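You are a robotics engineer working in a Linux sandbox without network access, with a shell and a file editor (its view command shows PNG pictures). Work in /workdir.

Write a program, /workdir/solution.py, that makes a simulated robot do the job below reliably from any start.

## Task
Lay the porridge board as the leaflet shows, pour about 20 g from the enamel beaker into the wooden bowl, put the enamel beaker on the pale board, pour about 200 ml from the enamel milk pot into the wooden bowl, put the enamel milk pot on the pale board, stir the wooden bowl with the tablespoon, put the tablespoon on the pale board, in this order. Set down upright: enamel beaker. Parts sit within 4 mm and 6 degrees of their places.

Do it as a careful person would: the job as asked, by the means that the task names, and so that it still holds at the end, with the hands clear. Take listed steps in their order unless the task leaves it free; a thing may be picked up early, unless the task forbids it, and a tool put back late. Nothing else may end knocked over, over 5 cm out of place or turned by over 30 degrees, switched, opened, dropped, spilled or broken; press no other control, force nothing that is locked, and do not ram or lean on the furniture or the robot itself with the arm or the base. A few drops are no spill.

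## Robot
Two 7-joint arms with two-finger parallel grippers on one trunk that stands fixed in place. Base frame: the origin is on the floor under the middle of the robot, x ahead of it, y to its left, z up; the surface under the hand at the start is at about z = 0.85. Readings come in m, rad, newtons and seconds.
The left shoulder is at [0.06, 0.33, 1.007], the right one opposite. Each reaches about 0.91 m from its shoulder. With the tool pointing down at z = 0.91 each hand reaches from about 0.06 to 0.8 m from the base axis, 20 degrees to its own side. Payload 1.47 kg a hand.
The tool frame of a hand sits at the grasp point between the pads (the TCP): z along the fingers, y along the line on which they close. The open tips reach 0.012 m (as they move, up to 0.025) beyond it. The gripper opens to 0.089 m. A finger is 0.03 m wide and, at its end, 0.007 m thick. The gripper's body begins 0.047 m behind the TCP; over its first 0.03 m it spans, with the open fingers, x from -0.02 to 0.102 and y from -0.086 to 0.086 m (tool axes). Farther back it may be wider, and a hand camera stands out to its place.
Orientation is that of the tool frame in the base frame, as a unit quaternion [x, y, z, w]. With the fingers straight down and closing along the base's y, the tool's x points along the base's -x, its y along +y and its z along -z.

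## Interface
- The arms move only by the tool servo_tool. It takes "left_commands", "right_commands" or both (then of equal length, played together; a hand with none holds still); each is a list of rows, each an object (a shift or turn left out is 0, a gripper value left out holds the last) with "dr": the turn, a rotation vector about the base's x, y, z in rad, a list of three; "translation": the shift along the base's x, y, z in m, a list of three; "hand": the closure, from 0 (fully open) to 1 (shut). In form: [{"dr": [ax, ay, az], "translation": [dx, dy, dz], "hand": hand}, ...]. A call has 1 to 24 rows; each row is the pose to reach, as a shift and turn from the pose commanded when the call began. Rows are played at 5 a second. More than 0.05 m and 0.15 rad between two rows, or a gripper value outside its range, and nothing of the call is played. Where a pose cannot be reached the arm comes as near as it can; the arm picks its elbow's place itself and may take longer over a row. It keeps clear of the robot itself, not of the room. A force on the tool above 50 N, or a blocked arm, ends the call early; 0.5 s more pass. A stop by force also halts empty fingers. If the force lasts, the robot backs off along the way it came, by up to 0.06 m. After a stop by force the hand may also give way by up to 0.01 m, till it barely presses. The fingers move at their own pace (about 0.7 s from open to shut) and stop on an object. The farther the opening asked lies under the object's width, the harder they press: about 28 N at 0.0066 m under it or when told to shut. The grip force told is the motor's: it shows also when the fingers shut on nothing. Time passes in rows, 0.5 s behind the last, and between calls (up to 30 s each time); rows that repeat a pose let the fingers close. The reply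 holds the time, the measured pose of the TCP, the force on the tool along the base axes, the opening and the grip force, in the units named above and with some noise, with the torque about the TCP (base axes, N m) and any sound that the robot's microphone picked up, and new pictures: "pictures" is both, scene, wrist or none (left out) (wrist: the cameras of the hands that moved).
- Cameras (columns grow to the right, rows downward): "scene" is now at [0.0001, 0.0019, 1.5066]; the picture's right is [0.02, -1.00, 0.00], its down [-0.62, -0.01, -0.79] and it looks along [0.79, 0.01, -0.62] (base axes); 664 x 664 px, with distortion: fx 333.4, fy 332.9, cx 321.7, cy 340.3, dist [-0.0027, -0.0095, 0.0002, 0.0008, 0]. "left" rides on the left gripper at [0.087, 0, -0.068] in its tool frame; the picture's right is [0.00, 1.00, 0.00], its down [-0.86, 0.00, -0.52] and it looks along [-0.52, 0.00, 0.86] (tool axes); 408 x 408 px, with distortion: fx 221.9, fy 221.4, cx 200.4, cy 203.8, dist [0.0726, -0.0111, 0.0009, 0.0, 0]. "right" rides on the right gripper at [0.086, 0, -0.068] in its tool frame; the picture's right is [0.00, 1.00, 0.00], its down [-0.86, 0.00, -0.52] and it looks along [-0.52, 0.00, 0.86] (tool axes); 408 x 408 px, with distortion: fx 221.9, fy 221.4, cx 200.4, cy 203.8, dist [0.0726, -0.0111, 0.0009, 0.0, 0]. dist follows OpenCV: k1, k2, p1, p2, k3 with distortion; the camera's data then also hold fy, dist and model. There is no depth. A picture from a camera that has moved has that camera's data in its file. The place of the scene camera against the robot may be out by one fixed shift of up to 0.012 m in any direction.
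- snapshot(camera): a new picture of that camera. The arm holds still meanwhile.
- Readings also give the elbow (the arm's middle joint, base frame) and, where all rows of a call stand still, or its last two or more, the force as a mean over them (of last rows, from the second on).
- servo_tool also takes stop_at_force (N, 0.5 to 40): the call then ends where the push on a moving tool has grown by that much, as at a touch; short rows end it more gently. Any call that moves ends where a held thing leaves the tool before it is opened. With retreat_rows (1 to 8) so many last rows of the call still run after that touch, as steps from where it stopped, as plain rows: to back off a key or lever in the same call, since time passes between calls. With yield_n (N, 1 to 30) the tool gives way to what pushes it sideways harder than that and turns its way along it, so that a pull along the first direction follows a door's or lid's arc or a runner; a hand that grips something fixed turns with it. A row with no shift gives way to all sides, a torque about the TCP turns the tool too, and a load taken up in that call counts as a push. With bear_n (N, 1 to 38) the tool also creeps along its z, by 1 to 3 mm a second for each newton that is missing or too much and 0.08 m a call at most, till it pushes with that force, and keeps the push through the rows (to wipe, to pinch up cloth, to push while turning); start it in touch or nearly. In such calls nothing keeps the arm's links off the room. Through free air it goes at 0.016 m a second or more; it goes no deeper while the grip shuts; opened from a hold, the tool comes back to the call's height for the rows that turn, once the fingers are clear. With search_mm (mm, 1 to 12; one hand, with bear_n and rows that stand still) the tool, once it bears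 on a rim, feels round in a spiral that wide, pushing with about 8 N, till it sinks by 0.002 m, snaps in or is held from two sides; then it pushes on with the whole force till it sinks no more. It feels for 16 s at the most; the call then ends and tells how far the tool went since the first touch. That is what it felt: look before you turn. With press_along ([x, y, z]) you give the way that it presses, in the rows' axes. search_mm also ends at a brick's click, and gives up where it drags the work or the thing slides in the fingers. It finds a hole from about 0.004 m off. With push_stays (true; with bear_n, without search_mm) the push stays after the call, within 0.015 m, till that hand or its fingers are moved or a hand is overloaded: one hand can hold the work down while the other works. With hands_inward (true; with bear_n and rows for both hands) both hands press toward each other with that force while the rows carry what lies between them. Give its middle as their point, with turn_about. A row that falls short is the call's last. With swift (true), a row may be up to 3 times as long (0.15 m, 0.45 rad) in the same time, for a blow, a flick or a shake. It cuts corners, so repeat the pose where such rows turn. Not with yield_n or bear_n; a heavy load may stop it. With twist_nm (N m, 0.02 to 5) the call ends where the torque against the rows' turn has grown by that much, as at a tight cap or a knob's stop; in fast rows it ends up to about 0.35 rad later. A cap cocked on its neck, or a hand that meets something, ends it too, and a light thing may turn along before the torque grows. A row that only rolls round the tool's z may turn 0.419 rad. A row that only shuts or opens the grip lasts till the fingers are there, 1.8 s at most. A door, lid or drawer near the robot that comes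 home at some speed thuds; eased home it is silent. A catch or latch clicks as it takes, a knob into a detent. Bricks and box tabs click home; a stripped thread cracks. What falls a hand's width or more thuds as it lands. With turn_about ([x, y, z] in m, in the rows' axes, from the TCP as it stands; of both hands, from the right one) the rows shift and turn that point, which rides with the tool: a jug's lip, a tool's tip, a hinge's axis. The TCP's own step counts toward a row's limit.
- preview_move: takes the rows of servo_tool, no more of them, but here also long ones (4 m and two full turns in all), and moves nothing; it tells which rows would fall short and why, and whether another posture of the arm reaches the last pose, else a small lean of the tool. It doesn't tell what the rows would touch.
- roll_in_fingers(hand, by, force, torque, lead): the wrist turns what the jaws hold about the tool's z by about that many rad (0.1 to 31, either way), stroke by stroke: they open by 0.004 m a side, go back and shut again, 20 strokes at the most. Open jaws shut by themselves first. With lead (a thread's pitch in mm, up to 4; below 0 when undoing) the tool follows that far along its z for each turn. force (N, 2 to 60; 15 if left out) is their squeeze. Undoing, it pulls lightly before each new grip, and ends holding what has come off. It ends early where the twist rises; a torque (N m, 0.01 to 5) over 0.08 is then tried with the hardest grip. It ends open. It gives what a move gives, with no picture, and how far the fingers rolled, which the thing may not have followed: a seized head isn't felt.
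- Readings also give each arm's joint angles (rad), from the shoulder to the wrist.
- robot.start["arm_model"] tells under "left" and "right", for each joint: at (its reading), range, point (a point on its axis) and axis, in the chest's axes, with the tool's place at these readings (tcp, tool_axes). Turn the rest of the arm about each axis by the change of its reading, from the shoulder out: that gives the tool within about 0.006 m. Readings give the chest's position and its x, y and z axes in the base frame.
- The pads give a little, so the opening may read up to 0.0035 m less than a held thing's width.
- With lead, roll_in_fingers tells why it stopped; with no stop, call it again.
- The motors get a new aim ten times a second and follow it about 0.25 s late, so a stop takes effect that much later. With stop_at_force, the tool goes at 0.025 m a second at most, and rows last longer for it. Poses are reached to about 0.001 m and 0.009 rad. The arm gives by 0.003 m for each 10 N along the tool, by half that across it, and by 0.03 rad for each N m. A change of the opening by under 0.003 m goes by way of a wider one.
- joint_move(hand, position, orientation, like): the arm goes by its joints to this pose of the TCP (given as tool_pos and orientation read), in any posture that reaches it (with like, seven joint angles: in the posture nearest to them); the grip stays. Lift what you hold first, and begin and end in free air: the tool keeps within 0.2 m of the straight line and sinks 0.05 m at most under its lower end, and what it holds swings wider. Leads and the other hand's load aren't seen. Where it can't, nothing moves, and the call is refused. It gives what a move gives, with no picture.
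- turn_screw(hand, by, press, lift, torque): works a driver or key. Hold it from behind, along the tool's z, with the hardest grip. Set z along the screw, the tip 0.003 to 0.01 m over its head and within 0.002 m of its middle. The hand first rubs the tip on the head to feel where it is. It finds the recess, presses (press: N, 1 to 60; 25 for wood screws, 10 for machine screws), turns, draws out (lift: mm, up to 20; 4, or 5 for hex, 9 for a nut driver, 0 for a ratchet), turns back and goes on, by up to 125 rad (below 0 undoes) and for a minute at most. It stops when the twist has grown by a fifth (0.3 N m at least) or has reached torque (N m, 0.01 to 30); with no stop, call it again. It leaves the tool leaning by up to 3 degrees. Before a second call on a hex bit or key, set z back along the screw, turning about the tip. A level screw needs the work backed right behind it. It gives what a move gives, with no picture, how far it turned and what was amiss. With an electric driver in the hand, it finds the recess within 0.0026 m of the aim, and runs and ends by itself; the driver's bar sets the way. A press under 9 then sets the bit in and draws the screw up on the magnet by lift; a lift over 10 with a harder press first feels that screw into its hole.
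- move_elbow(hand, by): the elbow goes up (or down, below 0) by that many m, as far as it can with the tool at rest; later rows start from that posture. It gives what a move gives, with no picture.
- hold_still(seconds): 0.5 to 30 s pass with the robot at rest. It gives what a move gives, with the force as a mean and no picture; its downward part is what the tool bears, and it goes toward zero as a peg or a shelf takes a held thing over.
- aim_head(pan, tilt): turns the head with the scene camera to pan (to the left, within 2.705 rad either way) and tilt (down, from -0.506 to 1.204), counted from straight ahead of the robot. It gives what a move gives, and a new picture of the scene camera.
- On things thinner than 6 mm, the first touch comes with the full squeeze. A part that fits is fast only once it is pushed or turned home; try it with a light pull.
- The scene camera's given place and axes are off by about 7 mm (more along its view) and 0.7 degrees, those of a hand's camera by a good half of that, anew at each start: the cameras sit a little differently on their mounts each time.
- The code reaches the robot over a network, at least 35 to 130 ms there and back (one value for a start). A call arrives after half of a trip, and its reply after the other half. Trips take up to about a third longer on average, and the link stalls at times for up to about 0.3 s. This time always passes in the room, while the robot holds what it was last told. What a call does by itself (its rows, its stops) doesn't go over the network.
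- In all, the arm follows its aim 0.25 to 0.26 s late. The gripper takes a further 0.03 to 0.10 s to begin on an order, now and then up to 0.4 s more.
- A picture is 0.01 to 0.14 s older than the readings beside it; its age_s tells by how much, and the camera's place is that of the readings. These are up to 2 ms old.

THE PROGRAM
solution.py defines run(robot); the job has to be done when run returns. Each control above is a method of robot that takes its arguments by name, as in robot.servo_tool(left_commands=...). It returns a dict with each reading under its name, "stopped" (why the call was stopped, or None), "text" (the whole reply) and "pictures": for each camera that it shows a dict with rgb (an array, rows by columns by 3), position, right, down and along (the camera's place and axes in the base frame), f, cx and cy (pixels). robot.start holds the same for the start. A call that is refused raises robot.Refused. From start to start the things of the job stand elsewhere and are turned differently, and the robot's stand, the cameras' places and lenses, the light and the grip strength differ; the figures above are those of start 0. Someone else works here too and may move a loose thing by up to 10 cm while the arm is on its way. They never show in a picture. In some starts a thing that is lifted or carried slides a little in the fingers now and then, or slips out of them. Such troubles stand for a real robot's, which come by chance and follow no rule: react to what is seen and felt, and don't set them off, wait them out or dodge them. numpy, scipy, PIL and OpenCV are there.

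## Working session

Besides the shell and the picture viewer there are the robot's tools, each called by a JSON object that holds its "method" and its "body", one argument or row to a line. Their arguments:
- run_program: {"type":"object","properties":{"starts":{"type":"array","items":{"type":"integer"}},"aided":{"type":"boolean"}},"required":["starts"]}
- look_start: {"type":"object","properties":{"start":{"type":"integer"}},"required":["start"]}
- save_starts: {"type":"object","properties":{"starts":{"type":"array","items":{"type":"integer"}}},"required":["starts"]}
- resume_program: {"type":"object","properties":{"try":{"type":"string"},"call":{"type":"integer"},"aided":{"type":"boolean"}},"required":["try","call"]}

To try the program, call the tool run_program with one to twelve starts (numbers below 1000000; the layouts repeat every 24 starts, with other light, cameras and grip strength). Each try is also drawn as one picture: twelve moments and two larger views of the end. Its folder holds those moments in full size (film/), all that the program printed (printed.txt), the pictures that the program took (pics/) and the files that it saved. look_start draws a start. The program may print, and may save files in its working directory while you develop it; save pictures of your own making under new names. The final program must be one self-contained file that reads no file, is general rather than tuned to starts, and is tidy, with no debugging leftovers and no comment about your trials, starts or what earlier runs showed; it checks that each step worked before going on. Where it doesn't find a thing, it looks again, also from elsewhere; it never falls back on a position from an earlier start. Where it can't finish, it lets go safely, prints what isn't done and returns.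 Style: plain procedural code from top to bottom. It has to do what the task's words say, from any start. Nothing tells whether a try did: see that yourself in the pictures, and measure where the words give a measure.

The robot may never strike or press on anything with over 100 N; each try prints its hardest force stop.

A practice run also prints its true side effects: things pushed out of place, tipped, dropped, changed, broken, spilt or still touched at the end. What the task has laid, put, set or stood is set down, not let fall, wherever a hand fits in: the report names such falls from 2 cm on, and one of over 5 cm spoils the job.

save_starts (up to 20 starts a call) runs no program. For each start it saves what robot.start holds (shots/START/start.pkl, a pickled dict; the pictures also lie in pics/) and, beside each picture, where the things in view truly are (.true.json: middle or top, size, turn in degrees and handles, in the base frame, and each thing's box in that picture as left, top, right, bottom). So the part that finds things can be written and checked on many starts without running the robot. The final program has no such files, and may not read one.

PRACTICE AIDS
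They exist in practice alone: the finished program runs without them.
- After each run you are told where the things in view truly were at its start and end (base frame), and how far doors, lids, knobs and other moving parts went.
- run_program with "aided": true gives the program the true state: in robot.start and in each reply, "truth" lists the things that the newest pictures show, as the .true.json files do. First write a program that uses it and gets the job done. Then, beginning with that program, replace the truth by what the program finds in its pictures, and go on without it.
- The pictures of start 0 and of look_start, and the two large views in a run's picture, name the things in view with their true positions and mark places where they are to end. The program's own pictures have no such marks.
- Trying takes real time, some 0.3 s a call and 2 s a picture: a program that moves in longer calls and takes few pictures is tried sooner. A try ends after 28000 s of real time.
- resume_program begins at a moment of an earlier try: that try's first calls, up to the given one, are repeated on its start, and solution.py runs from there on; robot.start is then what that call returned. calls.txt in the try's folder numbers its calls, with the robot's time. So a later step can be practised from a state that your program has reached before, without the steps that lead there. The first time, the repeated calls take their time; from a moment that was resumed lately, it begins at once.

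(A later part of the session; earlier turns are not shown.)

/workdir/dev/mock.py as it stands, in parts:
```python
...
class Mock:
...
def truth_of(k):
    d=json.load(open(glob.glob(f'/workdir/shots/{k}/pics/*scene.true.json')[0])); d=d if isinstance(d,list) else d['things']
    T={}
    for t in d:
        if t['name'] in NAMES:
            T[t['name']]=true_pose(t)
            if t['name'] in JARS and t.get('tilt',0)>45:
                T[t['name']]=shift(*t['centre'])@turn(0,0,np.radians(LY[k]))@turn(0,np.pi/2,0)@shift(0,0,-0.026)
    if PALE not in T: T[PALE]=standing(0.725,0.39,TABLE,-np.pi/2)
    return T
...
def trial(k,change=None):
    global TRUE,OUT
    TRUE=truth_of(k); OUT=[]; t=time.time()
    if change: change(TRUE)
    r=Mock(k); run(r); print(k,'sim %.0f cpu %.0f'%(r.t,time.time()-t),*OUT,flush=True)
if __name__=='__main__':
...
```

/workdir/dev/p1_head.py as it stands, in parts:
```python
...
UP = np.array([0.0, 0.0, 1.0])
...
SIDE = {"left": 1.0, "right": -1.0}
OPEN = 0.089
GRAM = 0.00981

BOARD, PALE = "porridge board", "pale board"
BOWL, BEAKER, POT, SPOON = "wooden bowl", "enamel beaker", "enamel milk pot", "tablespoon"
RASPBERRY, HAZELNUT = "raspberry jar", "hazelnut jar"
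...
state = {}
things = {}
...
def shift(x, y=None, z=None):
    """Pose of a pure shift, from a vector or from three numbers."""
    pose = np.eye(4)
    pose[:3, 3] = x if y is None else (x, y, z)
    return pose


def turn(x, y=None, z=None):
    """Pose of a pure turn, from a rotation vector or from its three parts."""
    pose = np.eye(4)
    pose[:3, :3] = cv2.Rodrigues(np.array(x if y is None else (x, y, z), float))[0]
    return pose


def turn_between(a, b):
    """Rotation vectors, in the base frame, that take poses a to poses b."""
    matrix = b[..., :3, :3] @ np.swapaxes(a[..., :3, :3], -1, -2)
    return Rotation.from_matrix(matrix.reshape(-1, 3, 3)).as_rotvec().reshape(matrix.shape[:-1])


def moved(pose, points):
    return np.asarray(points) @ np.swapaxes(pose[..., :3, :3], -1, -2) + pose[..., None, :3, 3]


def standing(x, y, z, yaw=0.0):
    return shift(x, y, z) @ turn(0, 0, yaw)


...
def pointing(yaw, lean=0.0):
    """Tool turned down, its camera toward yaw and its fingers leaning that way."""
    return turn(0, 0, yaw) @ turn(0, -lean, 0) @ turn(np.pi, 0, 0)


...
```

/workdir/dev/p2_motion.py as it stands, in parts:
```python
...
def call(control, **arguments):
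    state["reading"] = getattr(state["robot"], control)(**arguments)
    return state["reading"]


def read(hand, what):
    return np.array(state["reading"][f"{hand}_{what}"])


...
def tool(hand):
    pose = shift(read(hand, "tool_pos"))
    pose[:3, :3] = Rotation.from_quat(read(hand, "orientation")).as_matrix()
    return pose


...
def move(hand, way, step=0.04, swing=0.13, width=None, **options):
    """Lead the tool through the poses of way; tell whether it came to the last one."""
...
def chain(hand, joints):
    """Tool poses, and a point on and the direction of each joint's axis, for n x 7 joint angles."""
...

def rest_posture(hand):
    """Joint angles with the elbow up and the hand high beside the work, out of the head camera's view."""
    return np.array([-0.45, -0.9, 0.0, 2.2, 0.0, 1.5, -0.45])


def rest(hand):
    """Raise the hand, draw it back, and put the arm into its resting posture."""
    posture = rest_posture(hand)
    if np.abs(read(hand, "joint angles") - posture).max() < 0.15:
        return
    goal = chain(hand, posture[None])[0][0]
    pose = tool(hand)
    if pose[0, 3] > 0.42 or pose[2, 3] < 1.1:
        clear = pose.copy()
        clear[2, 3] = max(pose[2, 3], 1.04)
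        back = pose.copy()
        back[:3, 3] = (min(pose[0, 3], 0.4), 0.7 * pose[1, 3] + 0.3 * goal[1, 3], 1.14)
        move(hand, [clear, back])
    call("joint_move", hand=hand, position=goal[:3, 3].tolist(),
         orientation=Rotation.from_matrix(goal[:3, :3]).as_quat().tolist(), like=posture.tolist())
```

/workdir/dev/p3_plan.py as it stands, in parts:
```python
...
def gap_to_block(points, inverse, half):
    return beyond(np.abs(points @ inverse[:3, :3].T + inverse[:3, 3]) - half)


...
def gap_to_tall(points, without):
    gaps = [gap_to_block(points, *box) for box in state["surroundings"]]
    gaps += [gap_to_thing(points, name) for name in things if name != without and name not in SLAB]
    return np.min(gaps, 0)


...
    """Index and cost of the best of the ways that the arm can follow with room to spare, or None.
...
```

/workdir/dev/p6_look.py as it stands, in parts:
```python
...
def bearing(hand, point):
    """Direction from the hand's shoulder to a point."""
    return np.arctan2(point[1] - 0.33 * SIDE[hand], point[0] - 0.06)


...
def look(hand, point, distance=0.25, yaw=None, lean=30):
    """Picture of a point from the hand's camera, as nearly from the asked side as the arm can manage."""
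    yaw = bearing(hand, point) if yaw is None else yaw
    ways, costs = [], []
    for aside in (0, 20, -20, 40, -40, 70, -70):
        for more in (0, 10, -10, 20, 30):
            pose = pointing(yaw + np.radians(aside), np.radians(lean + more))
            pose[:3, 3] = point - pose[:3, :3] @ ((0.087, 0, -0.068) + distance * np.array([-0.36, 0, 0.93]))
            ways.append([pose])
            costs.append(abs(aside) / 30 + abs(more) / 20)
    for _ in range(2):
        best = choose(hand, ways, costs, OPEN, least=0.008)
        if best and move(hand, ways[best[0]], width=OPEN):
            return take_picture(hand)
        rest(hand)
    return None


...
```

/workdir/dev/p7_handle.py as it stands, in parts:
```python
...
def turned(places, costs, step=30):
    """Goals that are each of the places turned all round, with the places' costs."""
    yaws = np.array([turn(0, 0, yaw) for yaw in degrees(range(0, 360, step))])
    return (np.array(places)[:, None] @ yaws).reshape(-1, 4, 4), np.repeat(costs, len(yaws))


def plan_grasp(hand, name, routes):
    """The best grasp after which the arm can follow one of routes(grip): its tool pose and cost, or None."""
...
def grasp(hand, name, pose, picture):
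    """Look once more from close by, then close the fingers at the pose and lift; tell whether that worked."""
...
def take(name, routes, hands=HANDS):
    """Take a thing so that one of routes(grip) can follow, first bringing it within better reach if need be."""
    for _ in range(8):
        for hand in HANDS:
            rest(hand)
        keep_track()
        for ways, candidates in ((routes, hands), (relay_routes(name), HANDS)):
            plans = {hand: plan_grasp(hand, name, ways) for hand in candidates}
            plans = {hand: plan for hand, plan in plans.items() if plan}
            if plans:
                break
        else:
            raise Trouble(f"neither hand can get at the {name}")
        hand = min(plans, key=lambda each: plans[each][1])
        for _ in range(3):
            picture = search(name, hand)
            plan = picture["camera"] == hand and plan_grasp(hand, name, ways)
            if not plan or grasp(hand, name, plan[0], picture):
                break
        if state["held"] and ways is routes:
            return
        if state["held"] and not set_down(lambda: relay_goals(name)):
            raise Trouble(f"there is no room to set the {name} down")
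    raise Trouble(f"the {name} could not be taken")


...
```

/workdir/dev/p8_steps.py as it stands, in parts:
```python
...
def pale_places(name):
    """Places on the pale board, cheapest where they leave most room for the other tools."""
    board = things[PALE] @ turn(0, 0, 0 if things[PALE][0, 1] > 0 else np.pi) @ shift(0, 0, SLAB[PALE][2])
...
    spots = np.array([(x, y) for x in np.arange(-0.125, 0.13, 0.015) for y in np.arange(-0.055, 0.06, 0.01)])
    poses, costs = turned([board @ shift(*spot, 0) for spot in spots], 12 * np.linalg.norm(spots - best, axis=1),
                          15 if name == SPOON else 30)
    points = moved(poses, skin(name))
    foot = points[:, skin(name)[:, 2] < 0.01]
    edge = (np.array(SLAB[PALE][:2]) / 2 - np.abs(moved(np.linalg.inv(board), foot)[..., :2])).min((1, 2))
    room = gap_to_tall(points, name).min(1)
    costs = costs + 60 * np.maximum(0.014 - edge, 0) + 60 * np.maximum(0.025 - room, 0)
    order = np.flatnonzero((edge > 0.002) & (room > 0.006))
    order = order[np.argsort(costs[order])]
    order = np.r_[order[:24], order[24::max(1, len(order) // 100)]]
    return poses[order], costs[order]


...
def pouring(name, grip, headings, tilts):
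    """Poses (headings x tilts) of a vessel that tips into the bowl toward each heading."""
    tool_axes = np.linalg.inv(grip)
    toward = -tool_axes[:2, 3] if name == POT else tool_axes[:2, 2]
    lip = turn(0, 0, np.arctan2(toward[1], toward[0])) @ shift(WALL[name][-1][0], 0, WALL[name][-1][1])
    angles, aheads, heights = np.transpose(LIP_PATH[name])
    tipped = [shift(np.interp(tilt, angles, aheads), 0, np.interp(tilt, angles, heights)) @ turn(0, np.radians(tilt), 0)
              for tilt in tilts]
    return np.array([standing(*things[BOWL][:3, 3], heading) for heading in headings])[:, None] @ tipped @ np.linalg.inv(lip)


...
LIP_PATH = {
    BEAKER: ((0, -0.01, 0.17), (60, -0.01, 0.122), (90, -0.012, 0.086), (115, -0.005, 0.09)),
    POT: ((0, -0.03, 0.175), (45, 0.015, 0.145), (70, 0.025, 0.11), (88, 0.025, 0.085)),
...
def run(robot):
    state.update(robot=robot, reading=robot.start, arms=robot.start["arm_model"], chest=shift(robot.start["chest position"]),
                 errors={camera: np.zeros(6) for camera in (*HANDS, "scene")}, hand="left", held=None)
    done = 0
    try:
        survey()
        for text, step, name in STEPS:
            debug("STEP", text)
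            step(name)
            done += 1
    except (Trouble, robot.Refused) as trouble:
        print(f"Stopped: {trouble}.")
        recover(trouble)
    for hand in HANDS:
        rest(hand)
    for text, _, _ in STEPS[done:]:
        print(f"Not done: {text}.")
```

```bash
cd /workdir && python3 - <<'E'
s=open('dev/p8_steps.py').read()
s=s.replace('''    return np.array([standing(*things[BOWL][:3, 3], heading) for heading in headings])[:, None] @ tipped @ np.linalg.inv(lip)
''','''    poses = tipped @ np.linalg.inv(lip)
    poses[:, 2, 3] += np.maximum(0.107 - moved(poses @ tool_axes, [CAMERA])[:, 0, 2], 0)
    return np.array([standing(*things[BOWL][:3, 3], heading) for heading in headings])[:, None] @ poses
''')
s=s.replace('''    best = {BEAKER: (-0.02, 0.035), POT: (0.09, -0.01), SPOON: (-0.05, -0.04)}[name]
''','''    best = {BEAKER: (0.0, 0.04), POT: (0.1, 0.005), SPOON: (0.05, -0.04)}[name]
''').replace('np.arange(-0.125, 0.13, 0.015) for y in np.arange(-0.055, 0.06, 0.01)])','np.arange(-0.13, 0.135, 0.01) for y in np.arange(-0.055, 0.06, 0.01)])')
s=s.replace('''    poses, costs = turned([board @ shift(*spot, 0) for spot in spots], 12 * np.linalg.norm(spots - best, axis=1),
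                          15 if name == SPOON else 30)''','''    costs = (10 if name == SPOON else 60) * np.linalg.norm(np.c_[np.abs(spots[:, 0]), spots[:, 1]] - best, axis=1)
    costs += 2.0 * (spots[:, 0] < 0) * (name == POT)
    poses, costs = turned([board @ shift(*spot, 0) for spot in spots], costs, 15 if name == SPOON else 30)''')
s=s.replace('order = np.r_[order[:24], order[24::max(1, len(order) // 100)]]','order = np.r_[order[:60], order[60:600:7], order[600::37]]')
s=s.replace('(90, -0.012, 0.086), (115, -0.005, 0.09))','(90, -0.012, 0.086), (112, -0.005, 0.086))')
open('dev/p8_steps.py','w').write(s)
s=open('dev/p1_head.py').read()
s=s.replace('OPEN = 0.089\n','OPEN = 0.089\nCAMERA = (0.087, 0.0, -0.068)\n')
open('dev/p1_head.py','w').write(s)
s=open('dev/p6_look.py').read()
s=s.replace('((0.087, 0, -0.068) + distance','(CAMERA + distance')
open('dev/p6_look.py','w').write(s)
s=open('dev/p7_handle.py').read()
s=s.replace('''            plan = picture["camera"] == hand and plan_grasp(hand, name, ways)
            if not plan or grasp(hand, name, plan[0], picture):
                break
''','''            plan = picture["camera"] == hand and plan_grasp(hand, name, ways)
            if not plan:
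                rest(picture["camera"])
                plan = plan_grasp(hand, name, ways)
            if not plan or grasp(hand, name, plan[0], picture):
                break
''')
open('dev/p7_handle.py','w').write(s)
s=open('dev/p2_motion.py').read()
s=s[:s.index('def rest_posture(')]
open('dev/p2_motion.py','w').write(s)
s=open('dev/p3_plan.py').read()
s+='''def rest(hand):
    """Raise the hand, draw it back, and put the arm into its resting posture."""
    if np.abs(read(hand, "joint angles") - RESTING).max() < 0.15:
        return
    goal, pose = chain(hand, RESTING[None])[0][0], tool(hand)
    if pose[0, 3] > 0.45 or pose[2, 3] < 1.08:
        ways, costs = [], []
        level = pointing(bearing(hand, pose[:3, 3]), 0.5)
        for rise in (0.1, 0.03):
            for x, aside, part in np.reshape(np.meshgrid((0.42, 0.5), (0.0, 0.3, 0.7), (0.0, 0.4, 1.0)), (3, -1)).T:
                back = turn(part * turn_between(pose, level)) @ pose
                back[:3, 3] = (min(pose[0, 3], x), (1 - aside) * pose[1, 3] + aside * goal[1, 3], max(pose[2, 3], 1.1))
                ways.append([shift(np.clip(1.05 - pose[2, 3], 0, rise) * UP) @ pose, back])
                costs.append(5 * x + 0.5 * part - 3 * rise)
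        best = choose(hand, ways, costs, float(read(hand, "width")), least=-0.005)
        move(hand, ways[best[0]] if best else [shift(max(1.1 - pose[2, 3], 0) * UP) @ pose], stop_at_force=None if best else 10)
    call("joint_move", hand=hand, position=goal[:3, 3].tolist(),
         orientation=Rotation.from_matrix(goal[:3, :3]).as_quat().tolist(), like=RESTING.tolist())


'''
s=s.replace(", stop_at_force=None if best else 10)",")")
open('dev/p3_plan.py','w').write(s)
s=open('dev/p1_head.py').read()
s=s.replace('GRAM = 0.00981\n',"GRAM = 0.00981\n# Joint angles with the elbow up and the hand high beside the work, out of the head camera's view.\nRESTING = np.array([-0.45, -0.9, 0.0, 2.2, 0.0, 1.5, -0.45])\n")
open('dev/p1_head.py','w').write(s)
s=open('dev/mock.py').read()
s=s.replace('standing(0.725,0.39,','standing(0.722,0.335,').replace("r=Mock(k); run(r)","r=Mock(k); state['surroundings']=[]; run(r)")
open('dev/mock.py','w').write(s)
s=open('dev/p8_steps.py').read()
s=s.replace('hand="left", held=None)','hand="left", held=None,\n                 surroundings=[])')
open('dev/p8_steps.py','w').write(s)
s=open('dev/p3_plan.py').read()
s=s.replace('''    gaps = [gap_to_block(points, *box) for box in state["surroundings"]]''','''    gaps = [np.ones(points.shape[:-1])] + [gap_to_block(points, *box) for box in state["surroundings"]]''')
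open('dev/p3_plan.py','w').write(s)
E
cat > /tmp/mk.sh <<'E'
cd /workdir; export OMP_NUM_THREADS=1 OPENBLAS_NUM_THREADS=1; (python3 dev/mock.py "range(0,24,2)" > /tmp/a.txt 2>&1 &  python3 dev/mock.py "range(1,24,2)" > /tmp/b.txt 2>&1; wait); cat /tmp/a.txt /tmp/b.txt | grep -v "Not done"
E
bash /tmp/mk.sh
```

```text
0 sim 218 cpu 32 | Gl0.4/30 Pl0.1/46 | Gl0.5/28 Pl0.6/28 | Gl1.2/24 Pl0.8/24 | Gl2.3/18 | Pl1.2/44 (0,35) | Gl2.8/15 | Pl0.6/30 (100,5) | Gr3.4/18 Pr1.9/25 Gl2.8/10 | Pl4.1/7 (-50,-45)
2 sim 218 cpu 31 | Gl0.5/53 Pl0.2/53 | Gl0.6/25 Pl0.3/23 | Gl1.2/23 Pl1.5/24 | Gl3.8/18 | Pl1.4/44 (0,35) | Gl2.5/15 | Pl1.8/31 (100,5) | Gr1.8/31 Pr1.7/47 Gl3.1/11 | Pl3.5/4 (-40,-45)
4 sim 219 cpu 43 | Gl0.4/30 Pl0.2/30 | Gl0.4/28 Pl0.6/28 | Gl0.6/24 Pl0.6/24 | Gl3.1/16 | Pl1.0/44 (-0,35) | Gr1.4/47 Pr1.6/45 Gl1.4/15 | Pl2.1/32 (100,5) | Gl3.4/11 | Pl4.7/6 (-50,-45)
6 sim 197 cpu 34 | Gl0.4/30 Pl0.2/42 | Gl0.5/28 Pl0.7/28 | Gl0.9/24 Pl0.7/24 | Gl2.1/18 | Pl1.5/44 (0,35) | Gl2.4/16 | Pl0.8/30 (100,5) | Gl2.4/11 | Pl4.1/9 (-50,-45)
8 sim 225 cpu 30 | Gl0.4/27 Pl0.2/25 | Gl1.3/27 Pl1.7/21 | Gl3.7/23 Pl2.3/23 | Gl2.7/18 | Pl1.3/44 (-0,35) | Gl2.5/15 | Pl0.6/30 (100,5) | Gr1.8/36 Pr1.6/49 Gl3.1/10 | Pl4.2/3 (-60,-45)
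10 sim 214 cpu 32 | Gl0.5/30 Pl0.2/40 | Gl0.5/28 Pl0.6/28 | Gl1.5/18 Pl1.9/16 | Gl2.6/18 | Pl1.5/44 (0,35) | Gl2.1/16 | Pl0.6/30 (100,5) | Gr2.8/56 Pr1.6/28 Gl2.8/10 | Pl3.2/11 (-50,-45)
12 sim 202 cpu 29 | Gl0.4/27 Pl0.1/30 | Gl0.5/28 Pl0.6/28 | Gl2.5/10 Pl2.1/10 | Gl2.5/18 | Pl1.4/44 (0,35) | Gl2.3/15 | Pl2.6/33 (100,-5) | Gl2.4/11 | Pl5.2/2 (-50,-45)
14 sim 217 cpu 32 | Gl0.4/30 Pl0.1/34 | Gl0.4/25 Pl0.6/28 | Gl1.3/24 Pl0.9/24 | Gl4.4/9 | Pl1.5/44 (0,35) | Gl2.4/16 | Pl0.6/30 (100,5) | Gr2.4/14 Pr1.6/32 Gl3.1/10 | Pl3.6/11 (-60,-35)
16 sim 222 cpu 31 | Gl0.4/30 Pl0.2/43 | Gl2.1/19 Pl1.8/19 | Gl0.5/24 Pl0.6/24 | Gl2.2/18 | Pl1.1/44 (0,35) | Gl2.1/15 | Pl1.6/31 (100,5) | Gr2.1/29 Pr2.1/39 Gl3.0/10 | Pl2.3/25 (-50,-35)
18 sim 216 cpu 30 | Gl0.4/29 Pl0.2/23 | Gl0.5/28 Pl0.6/28 | Gl0.6/24 Pl0.6/24 | Gl2.7/18 | Pl1.2/44 (0,35) | Gl2.2/16 | Pl2.1/20 (100,-5) | Gr2.8/31 Pr2.0/41 Gl3.1/10 | Pl2.6/25 (-60,-35)
20 sim 196 cpu 27 | Gl0.4/30 Pl0.1/39 | Gl0.6/27 Pl0.8/28 | Gl0.9/18 Pl1.2/18 | Gl4.4/5 | Pl1.2/44 (-0,35) | Gl2.2/16 | Pl0.7/30 (100,5) | Gl3.0/11 | Pl4.5/4 (-50,-45)
22 sim 227 cpu 28 | Gl0.4/31 Pl0.2/32 | Gl0.4/29 Pl0.7/37 | Gl1.1/23 Pl1.1/23 | Gl3.2/15 | Pl1.3/44 (0,35) | Gl2.2/15 | Pl1.8/30 (100,5) | Gr0.9/57 Pr1.1/45 Gl3.0/11 | Pl3.5/5 (-60,-45)
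1 sim 219 cpu 35 | Gl0.4/31 Pl0.2/40 | Gl0.5/28 Pl0.7/28 | Gl0.9/24 Pl1.1/24 | Gl2.2/18 | Pl1.2/44 (-0,35) | Gl3.3/15 | Pl1.2/30 (100,5) | Gr1.9/27 Pr2.1/40 Gl3.3/11 | Pl3.5/4 (-40,-45)
3 sim 217 cpu 32 | Gl0.4/40 Pl0.2/54 | Gl0.4/32 Pl0.3/26 | Gl0.9/24 Pl0.9/24 | Gl2.7/18 | Pl1.5/44 (0,35) | Gl2.7/16 | Pl1.6/20 (100,-5) | Gr2.2/19 Pr1.9/37 Gl3.0/11 | Pl3.7/3 (-60,-45)
5 sim 247 cpu 40 | Gl0.4/30 Pl0.2/45 | Gr3.8/17 Pr2.0/29 Gr0.6/27 Pr0.7/27 | Gl1.0/24 Pl0.6/24 | Gl3.2/15 | Pl1.1/44 (0,35) | Gl2.6/16 | Pl0.6/30 (100,5) | Gr3.2/30 Pr2.4/36 Gl3.4/11 | Pl4.2/3 (-60,-45)
7 sim 217 cpu 36 | Gl0.4/32 Pl0.1/41 | Gl0.4/29 Pl0.6/29 | Gl1.0/24 Pl1.1/24 | Gl3.4/18 | Pl1.6/44 (0,35) | Gl2.2/16 | Pl1.8/32 (100,5) | Gr2.5/57 Pr2.2/45 Gl3.0/11 | Pl3.5/5 (-60,-45)
9 sim 241 cpu 43 | Gl0.4/30 Pl0.2/51 | Gl3.6/7 Pl3.0/5 | Gl0.5/24 Pl0.7/24 | Gl2.4/18 | Pl1.6/44 (0,35) | Gr1.7/47 Pr1.7/45 Gl1.7/15 | Pl3.4/36 (100,-15) | Gr2.6/20 Pr2.2/35 Gl3.2/11 | Pl3.7/3 (-60,-45)
11 sim 218 cpu 35 | Gl0.4/55 Pl0.2/53 | Gl0.5/28 Pl0.7/28 | Gl0.5/24 Pl0.6/24 | Gl3.4/18 | Pl1.5/44 (0,35) | Gl2.2/16 | Pl1.4/32 (100,5) | Gr3.0/44 Pr1.7/25 Gl3.1/10 | Pl3.6/4 (-40,-45)
13 sim 219 cpu 34 | Gl0.4/30 Pl0.2/43 | Gl1.1/31 Pl0.6/29 | Gl1.2/13 Pl1.2/13 | Gl2.4/18 | Pl1.8/29 (0,35) | Gl2.5/15 | Pl0.8/30 (100,5) | Gr4.6/49 Pr3.3/37 Gl3.0/10 | Pl3.0/11 (-50,-45)
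15 sim 198 cpu 28 | Gl0.4/30 Pl0.2/51 | Gl0.6/28 Pl0.9/27 | Gl0.6/24 Pl0.7/24 | Gl2.6/18 | Pl1.7/44 (0,35) | Gl2.2/16 | Pl2.1/20 (100,-5) | Gl3.5/11 | Pl5.7/4 (-50,-45)
17 sim 220 cpu 32 | Gl0.4/27 Pl0.4/27 | Gl0.5/28 Pl0.6/28 | Gl0.5/24 Pl0.6/24 | Gl3.7/12 | Pl1.2/44 (0,35) | Gl3.1/16 | Pl1.3/32 (100,5) | Gr1.8/21 Pr1.6/40 Gl3.1/10 | Pl3.6/4 (-40,-45)
19 sim 220 cpu 33 | Gl0.4/30 Pl0.2/48 | Gl0.5/28 Pl0.7/28 | Gl0.7/24 Pl0.8/24 | Gl3.2/18 | Pl1.6/44 (0,35) | Gl2.5/15 | Pl1.3/30 (100,5) | Gr1.6/30 Pr1.6/46 Gl3.1/10 | Pl3.5/4 (-40,-45)
21 sim 196 cpu 28 | Gl0.4/30 Pl0.1/47 | Gl0.8/22 Pl0.9/22 | Gl1.7/10 Pl1.9/10 | Gl3.2/16 | Pl1.2/44 (-0,35) | Gl1.7/15 | Pl1.8/30 (100,5) | Gl1.9/10 | Pl4.8/6 (-50,-45)
23 sim 301 cpu 35 | Gl0.4/30 Pl0.2/40 | Gl0.6/26 Pl0.6/26 | Gl1.8/13 Pl1.6/13 | Gr2.3/21 Pr1.1/29 Gl2.2/18 | Pl1.4/36 (0,35) | Gr0.9/47 Pr0.9/45 Gl2.0/15 | Pl5.7/31 (-100,-25) | Gr2.5/48 Pr1.6/36 Gl2.8/10 | Pl1.9/37 (-18,-368) Gr6.1/10 Pr6.3/3 (60,-45)
```

```bash
cd /workdir; ls; ls dev; wc -l dev/p*.py dev/dbg.py; cat dev/p1_head.py
```

```text
dev
pics
runs
shots
solution.py
start0
base.py
data.py
dbg.py
e1.py
e2.py
e3.py
e4.py
e5.py
e6.py
e7.py
e8.py
mock.py
off.py
p1_head.py
p2_motion.py
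p3_plan.py
p4_see.py
p5_find.py
p6_look.py
p7_handle.py
p8_steps.py
sheet.py
vis.py
  126 dev/p1_head.py
  101 dev/p2_motion.py
  181 dev/p3_plan.py
  330 dev/p4_see.py
  144 dev/p5_find.py
  130 dev/p6_look.py
  251 dev/p7_handle.py
  174 dev/p8_steps.py
   28 dev/dbg.py
 1465 total
"""Lay the porridge board, pour from the beaker and the milk pot, stir, and clear the tools away."""
import cv2
import numpy as np
from scipy.spatial.transform import Rotation

TABLE = 0.85
UP = np.array([0.0, 0.0, 1.0])
HANDS = ("left", "right")
SIDE = {"left": 1.0, "right": -1.0}
OPEN = 0.089
CAMERA = (0.087, 0.0, -0.068)
GRAM = 0.00981
# Joint angles with the elbow up and the hand high beside the work, out of the head camera's view.
RESTING = np.array([-0.45, -0.9, 0.0, 2.2, 0.0, 1.5, -0.45])

BOARD, PALE = "porridge board", "pale board"
BOWL, BEAKER, POT, SPOON = "wooden bowl", "enamel beaker", "enamel milk pot", "tablespoon"
RASPBERRY, HAZELNUT = "raspberry jar", "hazelnut jar"
JARS = (RASPBERRY, HAZELNUT)
NAMES = (BOARD, PALE, BOWL, POT, RASPBERRY, HAZELNUT, BEAKER, SPOON)

# Length, width, thickness and corner radius of the two boards.
SLAB = {BOARD: (0.28, 0.19, 0.016, 0.019), PALE: (0.32, 0.15, 0.011, 0.01)}
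# The leaflet's parts in their order, each with the middle of its recess in the board's frame.
RECESS = {BOWL: (-0.04, 0.0, 0.007), RASPBERRY: (0.092, 0.042, 0.007), HAZELNUT: (0.092, -0.042, 0.007)}
# Outer wall of each round thing as (radius, height), from the foot to the top.
JAR_WALL = ((0.022, 0.0), (0.024, 0.003), (0.024, 0.03), (0.0236, 0.042), (0.0225, 0.052))
WALL = {
    BOWL: ((0.038, 0.0), (0.051, 0.01), (0.063, 0.025), (0.0717, 0.04), (0.076, 0.055), (0.0757, 0.063)),
    BEAKER: ((0.0225, 0.0), (0.0275, 0.085)),
    POT: ((0.046, 0.0), (0.051, 0.006), (0.052, 0.094), (0.055, 0.098)),
    RASPBERRY: JAR_WALL,
    HAZELNUT: JAR_WALL,
}

WORKTOP = ((0.22, -0.55), (0.84, 0.55))
# Likeness in the pictures from which a thing may be there, and from which it surely is.
LIKE_ENOUGH = 0.55
SURE = {name: 0.65 if name == SPOON else 0.72 for name in NAMES}

state = {}
things = {}


class Trouble(Exception):
    """A step cannot be finished."""


class Slipped(Trouble):
    """A held thing is lost or cannot go on; it may be taken afresh."""


# ---------------------------------------------------------------- geometry


def shift(x, y=None, z=None):
    """Pose of a pure shift, from a vector or from three numbers."""
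    pose = np.eye(4)
    pose[:3, 3] = x if y is None else (x, y, z)
    return pose


def turn(x, y=None, z=None):
    """Pose of a pure turn, from a rotation vector or from its three parts."""
    pose = np.eye(4)
    pose[:3, :3] = cv2.Rodrigues(np.array(x if y is None else (x, y, z), float))[0]
    return pose


def turn_between(a, b):
    """Rotation vectors, in the base frame, that take poses a to poses b."""
    matrix = b[..., :3, :3] @ np.swapaxes(a[..., :3, :3], -1, -2)
    return Rotation.from_matrix(matrix.reshape(-1, 3, 3)).as_rotvec().reshape(matrix.shape[:-1])


def moved(pose, points):
    return np.asarray(points) @ np.swapaxes(pose[..., :3, :3], -1, -2) + pose[..., None, :3, 3]


def standing(x, y, z, yaw=0.0):
    return shift(x, y, z) @ turn(0, 0, yaw)


def yaw_of(pose):
    return np.arctan2(pose[1, 0], pose[0, 0])


def tilt_of(pose):
    return np.arccos(np.clip(pose[2, 2], -1, 1))


def apart(a, b):
    return np.linalg.norm(a[:2, 3] - b[:2, 3])


def pointing(yaw, lean=0.0):
    """Tool turned down, its camera toward yaw and its fingers leaning that way."""
    return turn(0, 0, yaw) @ turn(0, -lean, 0) @ turn(np.pi, 0, 0)


def degrees(*values):
    return np.radians(np.hstack(values))


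def ring(radius, z, count=48):
    angle = np.arange(count) * 2 * np.pi / count
    return np.c_[radius * np.cos(angle), radius * np.sin(angle), np.full(count, z)]


def between(ways, step, swing):
    """Poses along each way (ways: n x waypoints x 4 x 4), without its first, and the leg of each."""
    poses, legs = [], []
    for leg in range(ways.shape[1] - 1):
        a, b = ways[:, leg], ways[:, leg + 1]
        line, twist = b[:, :3, 3] - a[:, :3, 3], turn_between(a, b)
        length = max(np.linalg.norm(line, axis=1).max() / step, np.linalg.norm(twist, axis=1).max() / swing)
        count = max(1, int(np.ceil(length)))
        for part in np.arange(1, count + 1) / count:
            pose = a.copy()
            pose[:, :3, :3] = Rotation.from_rotvec(twist * part).as_matrix() @ a[:, :3, :3]
            pose[:, :3, 3] += line * part
            poses.append(pose)
            legs.append(leg)
    return np.stack(poses, 1), np.array(legs)
```

```bash
cd /workdir; cat dev/p2_motion.py dev/p3_plan.py
```

```text
# ---------------------------------------------------------------- readings and moves


def call(control, **arguments):
    state["reading"] = getattr(state["robot"], control)(**arguments)
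    return state["reading"]


def read(hand, what):
    return np.array(state["reading"][f"{hand}_{what}"])


def other(hand):
    return HANDS[hand == "left"]


def tool(hand):
    pose = shift(read(hand, "tool_pos"))
    pose[:3, :3] = Rotation.from_quat(read(hand, "orientation")).as_matrix()
    return pose


def closure(width):
    return float(np.clip(1 - width / OPEN, 0, 1))


def move(hand, way, step=0.04, swing=0.13, width=None, **options):
    """Lead the tool through the poses of way; tell whether it came to the last one."""
    poses = between(np.array([[tool(hand), *way]]), step, swing)[0][0]
    for first in range(0, len(poses), 24):
        begin = tool(hand)
        part = poses[first:first + 24]
        rows = [{"translation": (p[:3, 3] - begin[:3, 3]).tolist(), "dr": turn_between(begin, p).tolist()} for p in part]
        if width is not None:
            rows[0]["hand"] = closure(width)
        reply = call("servo_tool", **{f"{hand}_commands": rows}, **options)
        end = tool(hand)
        off = np.linalg.norm(end[:3, 3] - part[-1, :3, 3]) + 0.1 * np.linalg.norm(turn_between(end, part[-1]))
        if reply["stopped"] or off > 0.009:
            debug("move ended", hand, reply["stopped"], off, read(hand, "joint angles"))
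            return False
    return True


def set_fingers(hand, width):
    call("servo_tool", **{f"{hand}_commands": [{"hand": closure(width)}] * 2})
    return float(read(hand, "width"))


def weigh(hand, seconds):
    """Grams that hang on the tool, as a mean over so many seconds."""
    count = int(np.ceil(seconds / 30))
    forces = [call("hold_still", seconds=seconds / count)[f"{hand}_mean force"][2] for _ in range(count)]
    return -float(np.mean(forces)) / GRAM


# ---------------------------------------------------------------- arm model


def chain(hand, joints):
    """Tool poses, and a point on and the direction of each joint's axis, for n x 7 joint angles."""
    model = state["arms"][hand]
    link = np.tile(state["chest"], (len(joints), 1, 1))
    points, axes = [], []
    for index in range(7):
        point, axis = np.array(model["point"][index]), np.array(model["axis"][index])
        axis /= np.linalg.norm(axis)
        points.append(link[:, :3, :3] @ point + link[:, :3, 3])
        axes.append(link[:, :3, :3] @ axis)
        cross = np.cross(np.eye(3), axis)
        angle = (joints[:, index] - model["at"][index])[:, None, None]
        joint = np.tile(np.eye(4), (len(joints), 1, 1))
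        joint[:, :3, :3] += np.sin(angle) * cross + (1 - np.cos(angle)) * (cross @ cross)
        joint[:, :3, 3] = point - joint[:, :3, :3] @ point
        link = link @ joint
    end = shift(model["tcp"])
    end[:3, :3] = np.transpose(model["tool_axes"])
    return link @ end, np.stack(points, 1), np.stack(axes, 1)


def follow(hand, joints, poses):
    """Joint angles, misses and joint places as the arm follows n x k poses with the least joint motion."""
    low, high = np.transpose(state["arms"][hand]["range"])
    joints = np.tile(joints, (len(poses), 1))
    trail, misses, places = [], [], []
    for goal in np.swapaxes(poses, 0, 1):
        for attempt in range(4):
            pose, points, axes = chain(hand, joints)
            twist = 0.5 * np.cross(pose[:, :3, :3], goal[:, :3, :3], axis=1).sum(2)
            error = np.c_[goal[:, :3, 3] - pose[:, :3, 3], 0.3 * twist]
            if attempt < 3:
                lever = np.concatenate([np.cross(axes, pose[:, None, :3, 3] - points), 0.3 * axes], 2)
                normal = np.swapaxes(lever, 1, 2) @ lever + 1e-4 * np.eye(6)
                change = (lever @ np.linalg.solve(normal, error[..., None]))[..., 0]
                joints = np.clip(joints + np.clip(change, -0.3, 0.3), low, high)
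        trail.append(joints)
        misses.append(np.linalg.norm(error, axis=1))
        places.append(points)
    return np.stack(trail, 1), np.stack(misses, 1), np.stack(places, 1)


# ---------------------------------------------------------------- room to move


def block(pose, low, high):
    """A box between two corners in the frame of pose, as its inverse middle pose and half sizes."""
    low, high = np.array(low), np.array(high)
    return np.linalg.inv(pose @ shift((low + high) / 2)), (high - low) / 2


def note_surroundings():
    """Keep clear of the tray, the stores, the leaflet, the hot plate and the trivet round the pale board."""
    origin = shift(*things[PALE][:2, 3], TABLE)
    state["surroundings"] = [
        block(origin, (-0.24, 0.18, 0), (0.3, 0.6, 0.065)),
        block(origin, (0.17, -0.2, 0), (0.6, 0.8, 0.6)),
        block(origin @ shift(0.03, 0, 0) @ turn(0, 0.25, 0), (0, -0.61, 0), (0.3, -0.17, 0.3)),
        block(origin, (0.09, -1.1, 0), (0.5, -0.6, 0.1)),
        block(origin, (-0.23, -1.1, 0), (-0.01, -0.67, 0.022)),
    ]


def beyond(excess):
    """Distance from a box, given by how much each coordinate exceeds its half size."""
    return np.linalg.norm(np.maximum(excess, 0), axis=-1) + np.minimum(excess.max(-1), 0)


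def gap_to_block(points, inverse, half):
    return beyond(np.abs(points @ inverse[:3, :3].T + inverse[:3, 3]) - half)


def gap_to_thing(points, name):
    pose = things[name]
    if name in SLAB:
        length, width, height, _ = SLAB[name]
        return gap_to_block(points, *block(pose, (-length / 2, -width / 2, 0), (length / 2, width / 2, height)))
    if name == SPOON:
        return gap_to_block(points, *block(pose, (-0.1, -0.018, 0), (0.1, 0.018, 0.018)))
    local = (points - pose[:3, 3]) @ pose[:3, :3]
    section = np.stack([np.hypot(local[..., 0], local[..., 1]), local[..., 2]], -1)
    wall = np.array(WALL[name])
    if name == BOWL:
        gaps = []
        for a, b in zip(np.r_[[[0, 0]], wall[:-1]], wall):
            along = np.clip((section - a) @ (b - a) / ((b - a) @ (b - a)), 0, 1)
            gaps.append(np.linalg.norm(section - a - along[..., None] * (b - a), axis=-1))
        return np.min(gaps, 0) - 0.002
    radius, height = wall.max(0)
    gap = beyond(np.abs(section - (0, height / 2)) - (radius, height / 2))
    if name == POT:
        gap = np.minimum(gap, gap_to_block(points, *block(pose, (0.05, -0.005, 0.035), (0.095, 0.005, 0.095))))
    return gap


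def gap_to_tall(points, without):
    gaps = [np.ones(points.shape[:-1])] + [gap_to_block(points, *box) for box in state["surroundings"]]
    gaps += [gap_to_thing(points, name) for name in things if name != without and name not in SLAB]
    return np.min(gaps, 0)


def gap_to_flat(points):
    return np.min([points[..., 2] - TABLE] + [gap_to_thing(points, name) for name in SLAB if name in things], 0)


def tip_reach(width):
    """How far the finger tips stand beyond the TCP at this opening."""
    return np.sqrt(0.055 ** 2 - (width / 2 - 0.009) ** 2) - 0.03


def gripper_balls(width):
    """Balls (x, y, z, radius) in the tool frame that cover the fingers, the body and the camera."""
    finger = [(0.0115, 0.0035, 0.0035, 0.0035), (0.01, 0.005, 0.018, 0.005), (0.008, 0.008, 0.034, 0.008),
              (0.003, 0.016, 0.048, 0.014), (0.003, 0.026, 0.061, 0.017)]
    balls = [(front * x, side * (width / 2 + y), tip_reach(width) - back, radius)
             for x, y, back, radius in finger for side in (-1, 1) for front in (-1, 1)]
    for side in (-1, 1):
        balls += [(0, side * 0.045, -0.08, 0.024), (0, side * 0.018, -0.068, 0.022), (0, side * 0.02, -0.115, 0.044)]
    balls += [(0, 0, -0.16, 0.048), (0, 0, -0.21, 0.05), (0, 0, -0.26, 0.055)]
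    return np.array(balls + [(0.085, 0, -0.066, 0.026), (0.066, 0, -0.105, 0.018)])


def skin(name):
    """Points on a thing's surface, in its own frame."""
    if name == SPOON:
        return np.array([(x, y, 0.008) for x, y in ((-0.1, 0), (-0.05, 0), (0, 0), (0.065, 0.02), (0.065, -0.02), (0.1, 0))])
    radii, heights = np.transpose(WALL[name])
    levels = np.linspace(0, heights[-1], 3)
    points = [ring(np.interp(z, heights, radii), z, 8 if name in JARS else 14) for z in levels]
    if name == POT:
        points.append([(0.075, 0, 0.04), (0.095, 0, 0.065), (0.075, 0, 0.092)])
    return np.concatenate(points)


def clearance(poses, width, name, grips, held):
    """Room round the gripper and its load (grips: its pose in the tool, at the poses marked held) at each pose."""
    balls = gripper_balls(width)
    points = moved(poses, balls[:, :3])
    room = (gap_to_tall(points, name) - balls[:, 3]).min(2)
    floor = (gap_to_flat(points) - balls[:, 3] * np.where(balls[:, 3] > 0.02, 1.15, 1)).min((1, 2))
    if held.any():
        load = moved(poses[:, held] @ grips[:, None], skin(name))
        room[:, held] = np.minimum(room[:, held], gap_to_tall(load, name).min(2) + 0.004)
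    return np.where(floor[:, None] < -0.0005, -1.0, room)


def crowding(room):
    """Cost of the tight spots along each way."""
    lack = np.maximum(0.025 - room, 0)
    return 70 * lack.max(1) + 150 * lack.mean(1)


def stretch(hand, poses):
    """Least distance from the shoulder to the wrist that each pose calls for."""
    model = state["arms"][hand]
    shoulder = moved(state["chest"], [model["point"][0]])[0]
    local = ((shoulder - poses[..., :3, 3])[..., None, :] @ poses[..., :3, :3])[..., 0, :]
    return np.hypot(np.hypot(local[..., 0], local[..., 1]) - 0.076, local[..., 2] + 0.247)


def choose(hand, ways, costs, width, name=None, grips=None, held=(), travel=(), least=0.004):
    """Index and cost of the best of the ways that the arm can follow with room to spare, or None.

    held lists the waypoints that are approached with the thing in the fingers, travel those that are
    approached with more room to spare.
    """
    joints = read(hand, "joint angles")
    ways, costs = np.asarray(ways), np.array(costs, float)
    grips = np.broadcast_to(np.eye(4) if grips is None else grips, (len(ways), 4, 4))
    reach = stretch(hand, ways).max(1)
    costs += 30 * np.maximum(reach - 0.6, 0)
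    order = np.argsort(costs)
    order = order[reach[order] < 0.641]
    low, high = np.transpose(state["arms"][hand]["range"])
    begin = chain(hand, joints[None])[0]
    for first in range(0, min(len(order), 4000), 800):
        group = order[first:first + 800]
        room = clearance(ways[group], width, name, grips[group], np.isin(np.arange(ways.shape[1]), held))
        ranked = np.argsort(costs[group] + crowding(room))
        group = group[ranked[room[ranked].min(1) > least]]
        for batch in np.array_split(group, 1 + len(group) // 100)[:3]:
            if not len(batch):
                continue
            poses, legs = between(np.concatenate([np.tile(begin, (len(batch), 1, 1, 1)), ways[batch]], 1), 0.03, 0.15)
            trail, misses, places = follow(hand, joints, poses)
            room = clearance(poses, width, name, grips[batch], np.isin(legs, held)) - 0.012 * np.isin(legs, travel)
            forearm = np.stack([places[:, :, 3] * part + places[:, :, 5] * (1 - part) for part in (0, 0.33, 0.67, 1)], 2)
            arm_room = np.minimum(gap_to_tall(forearm, None), forearm[..., 2] - TABLE).min((1, 2)) - 0.065
            margin = np.minimum(trail - low, high - trail).min((1, 2))
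            motion = np.linalg.norm(np.diff(trail, axis=1), axis=2)
            total = (costs[batch] + crowding(room) + 3 * np.maximum(0.4 - margin, 0)
                     + 0.1 * motion.sum(1) + 3 * np.maximum(motion.max(1, initial=0) - 0.3, 0)
                     + 8 * np.maximum(0.12 - arm_room, 0))
            good = (misses.max(1) < 0.0015) & (room.min(1) > least) & (arm_room > 0.02) & (margin > 0.07)
            if good.any():
                best = np.argmin(np.where(good, total, np.inf))
                debug("chose", hand, name, "cost %.2f room %.3f arm %.3f margin %.2f jerk %.2f reach %.3f of %d" % (
                    total[best], room[best].min(), arm_room[best], margin[best], motion[best].max(initial=0), reach[batch[best]], good.sum()))
                return batch[best], total[best]
    debug("no way", hand, name, len(ways), len(order))
    return None


def rest(hand):
    """Raise the hand, draw it back, and put the arm into its resting posture."""
    if np.abs(read(hand, "joint angles") - RESTING).max() < 0.15:
        return
    goal, pose = chain(hand, RESTING[None])[0][0], tool(hand)
    if pose[0, 3] > 0.45 or pose[2, 3] < 1.08:
        ways, costs = [], []
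        level = pointing(bearing(hand, pose[:3, 3]), 0.5)
        for rise in (0.1, 0.03):
            for x, aside, part in np.reshape(np.meshgrid((0.42, 0.5), (0.0, 0.3, 0.7), (0.0, 0.4, 1.0)), (3, -1)).T:
                back = turn(part * turn_between(pose, level)) @ pose
                back[:3, 3] = (min(pose[0, 3], x), (1 - aside) * pose[1, 3] + aside * goal[1, 3], max(pose[2, 3], 1.1))
                ways.append([shift(np.clip(1.05 - pose[2, 3], 0, rise) * UP) @ pose, back])
                costs.append(5 * x + 0.5 * part - 3 * rise)
        best = choose(hand, ways, costs, float(read(hand, "width")), least=-0.005)
        move(hand, ways[best[0]] if best else [shift(max(1.1 - pose[2, 3], 0) * UP) @ pose])
    call("joint_move", hand=hand, position=goal[:3, 3].tolist(),
         orientation=Rotation.from_matrix(goal[:3, :3]).as_quat().tolist(), like=RESTING.tolist())
```

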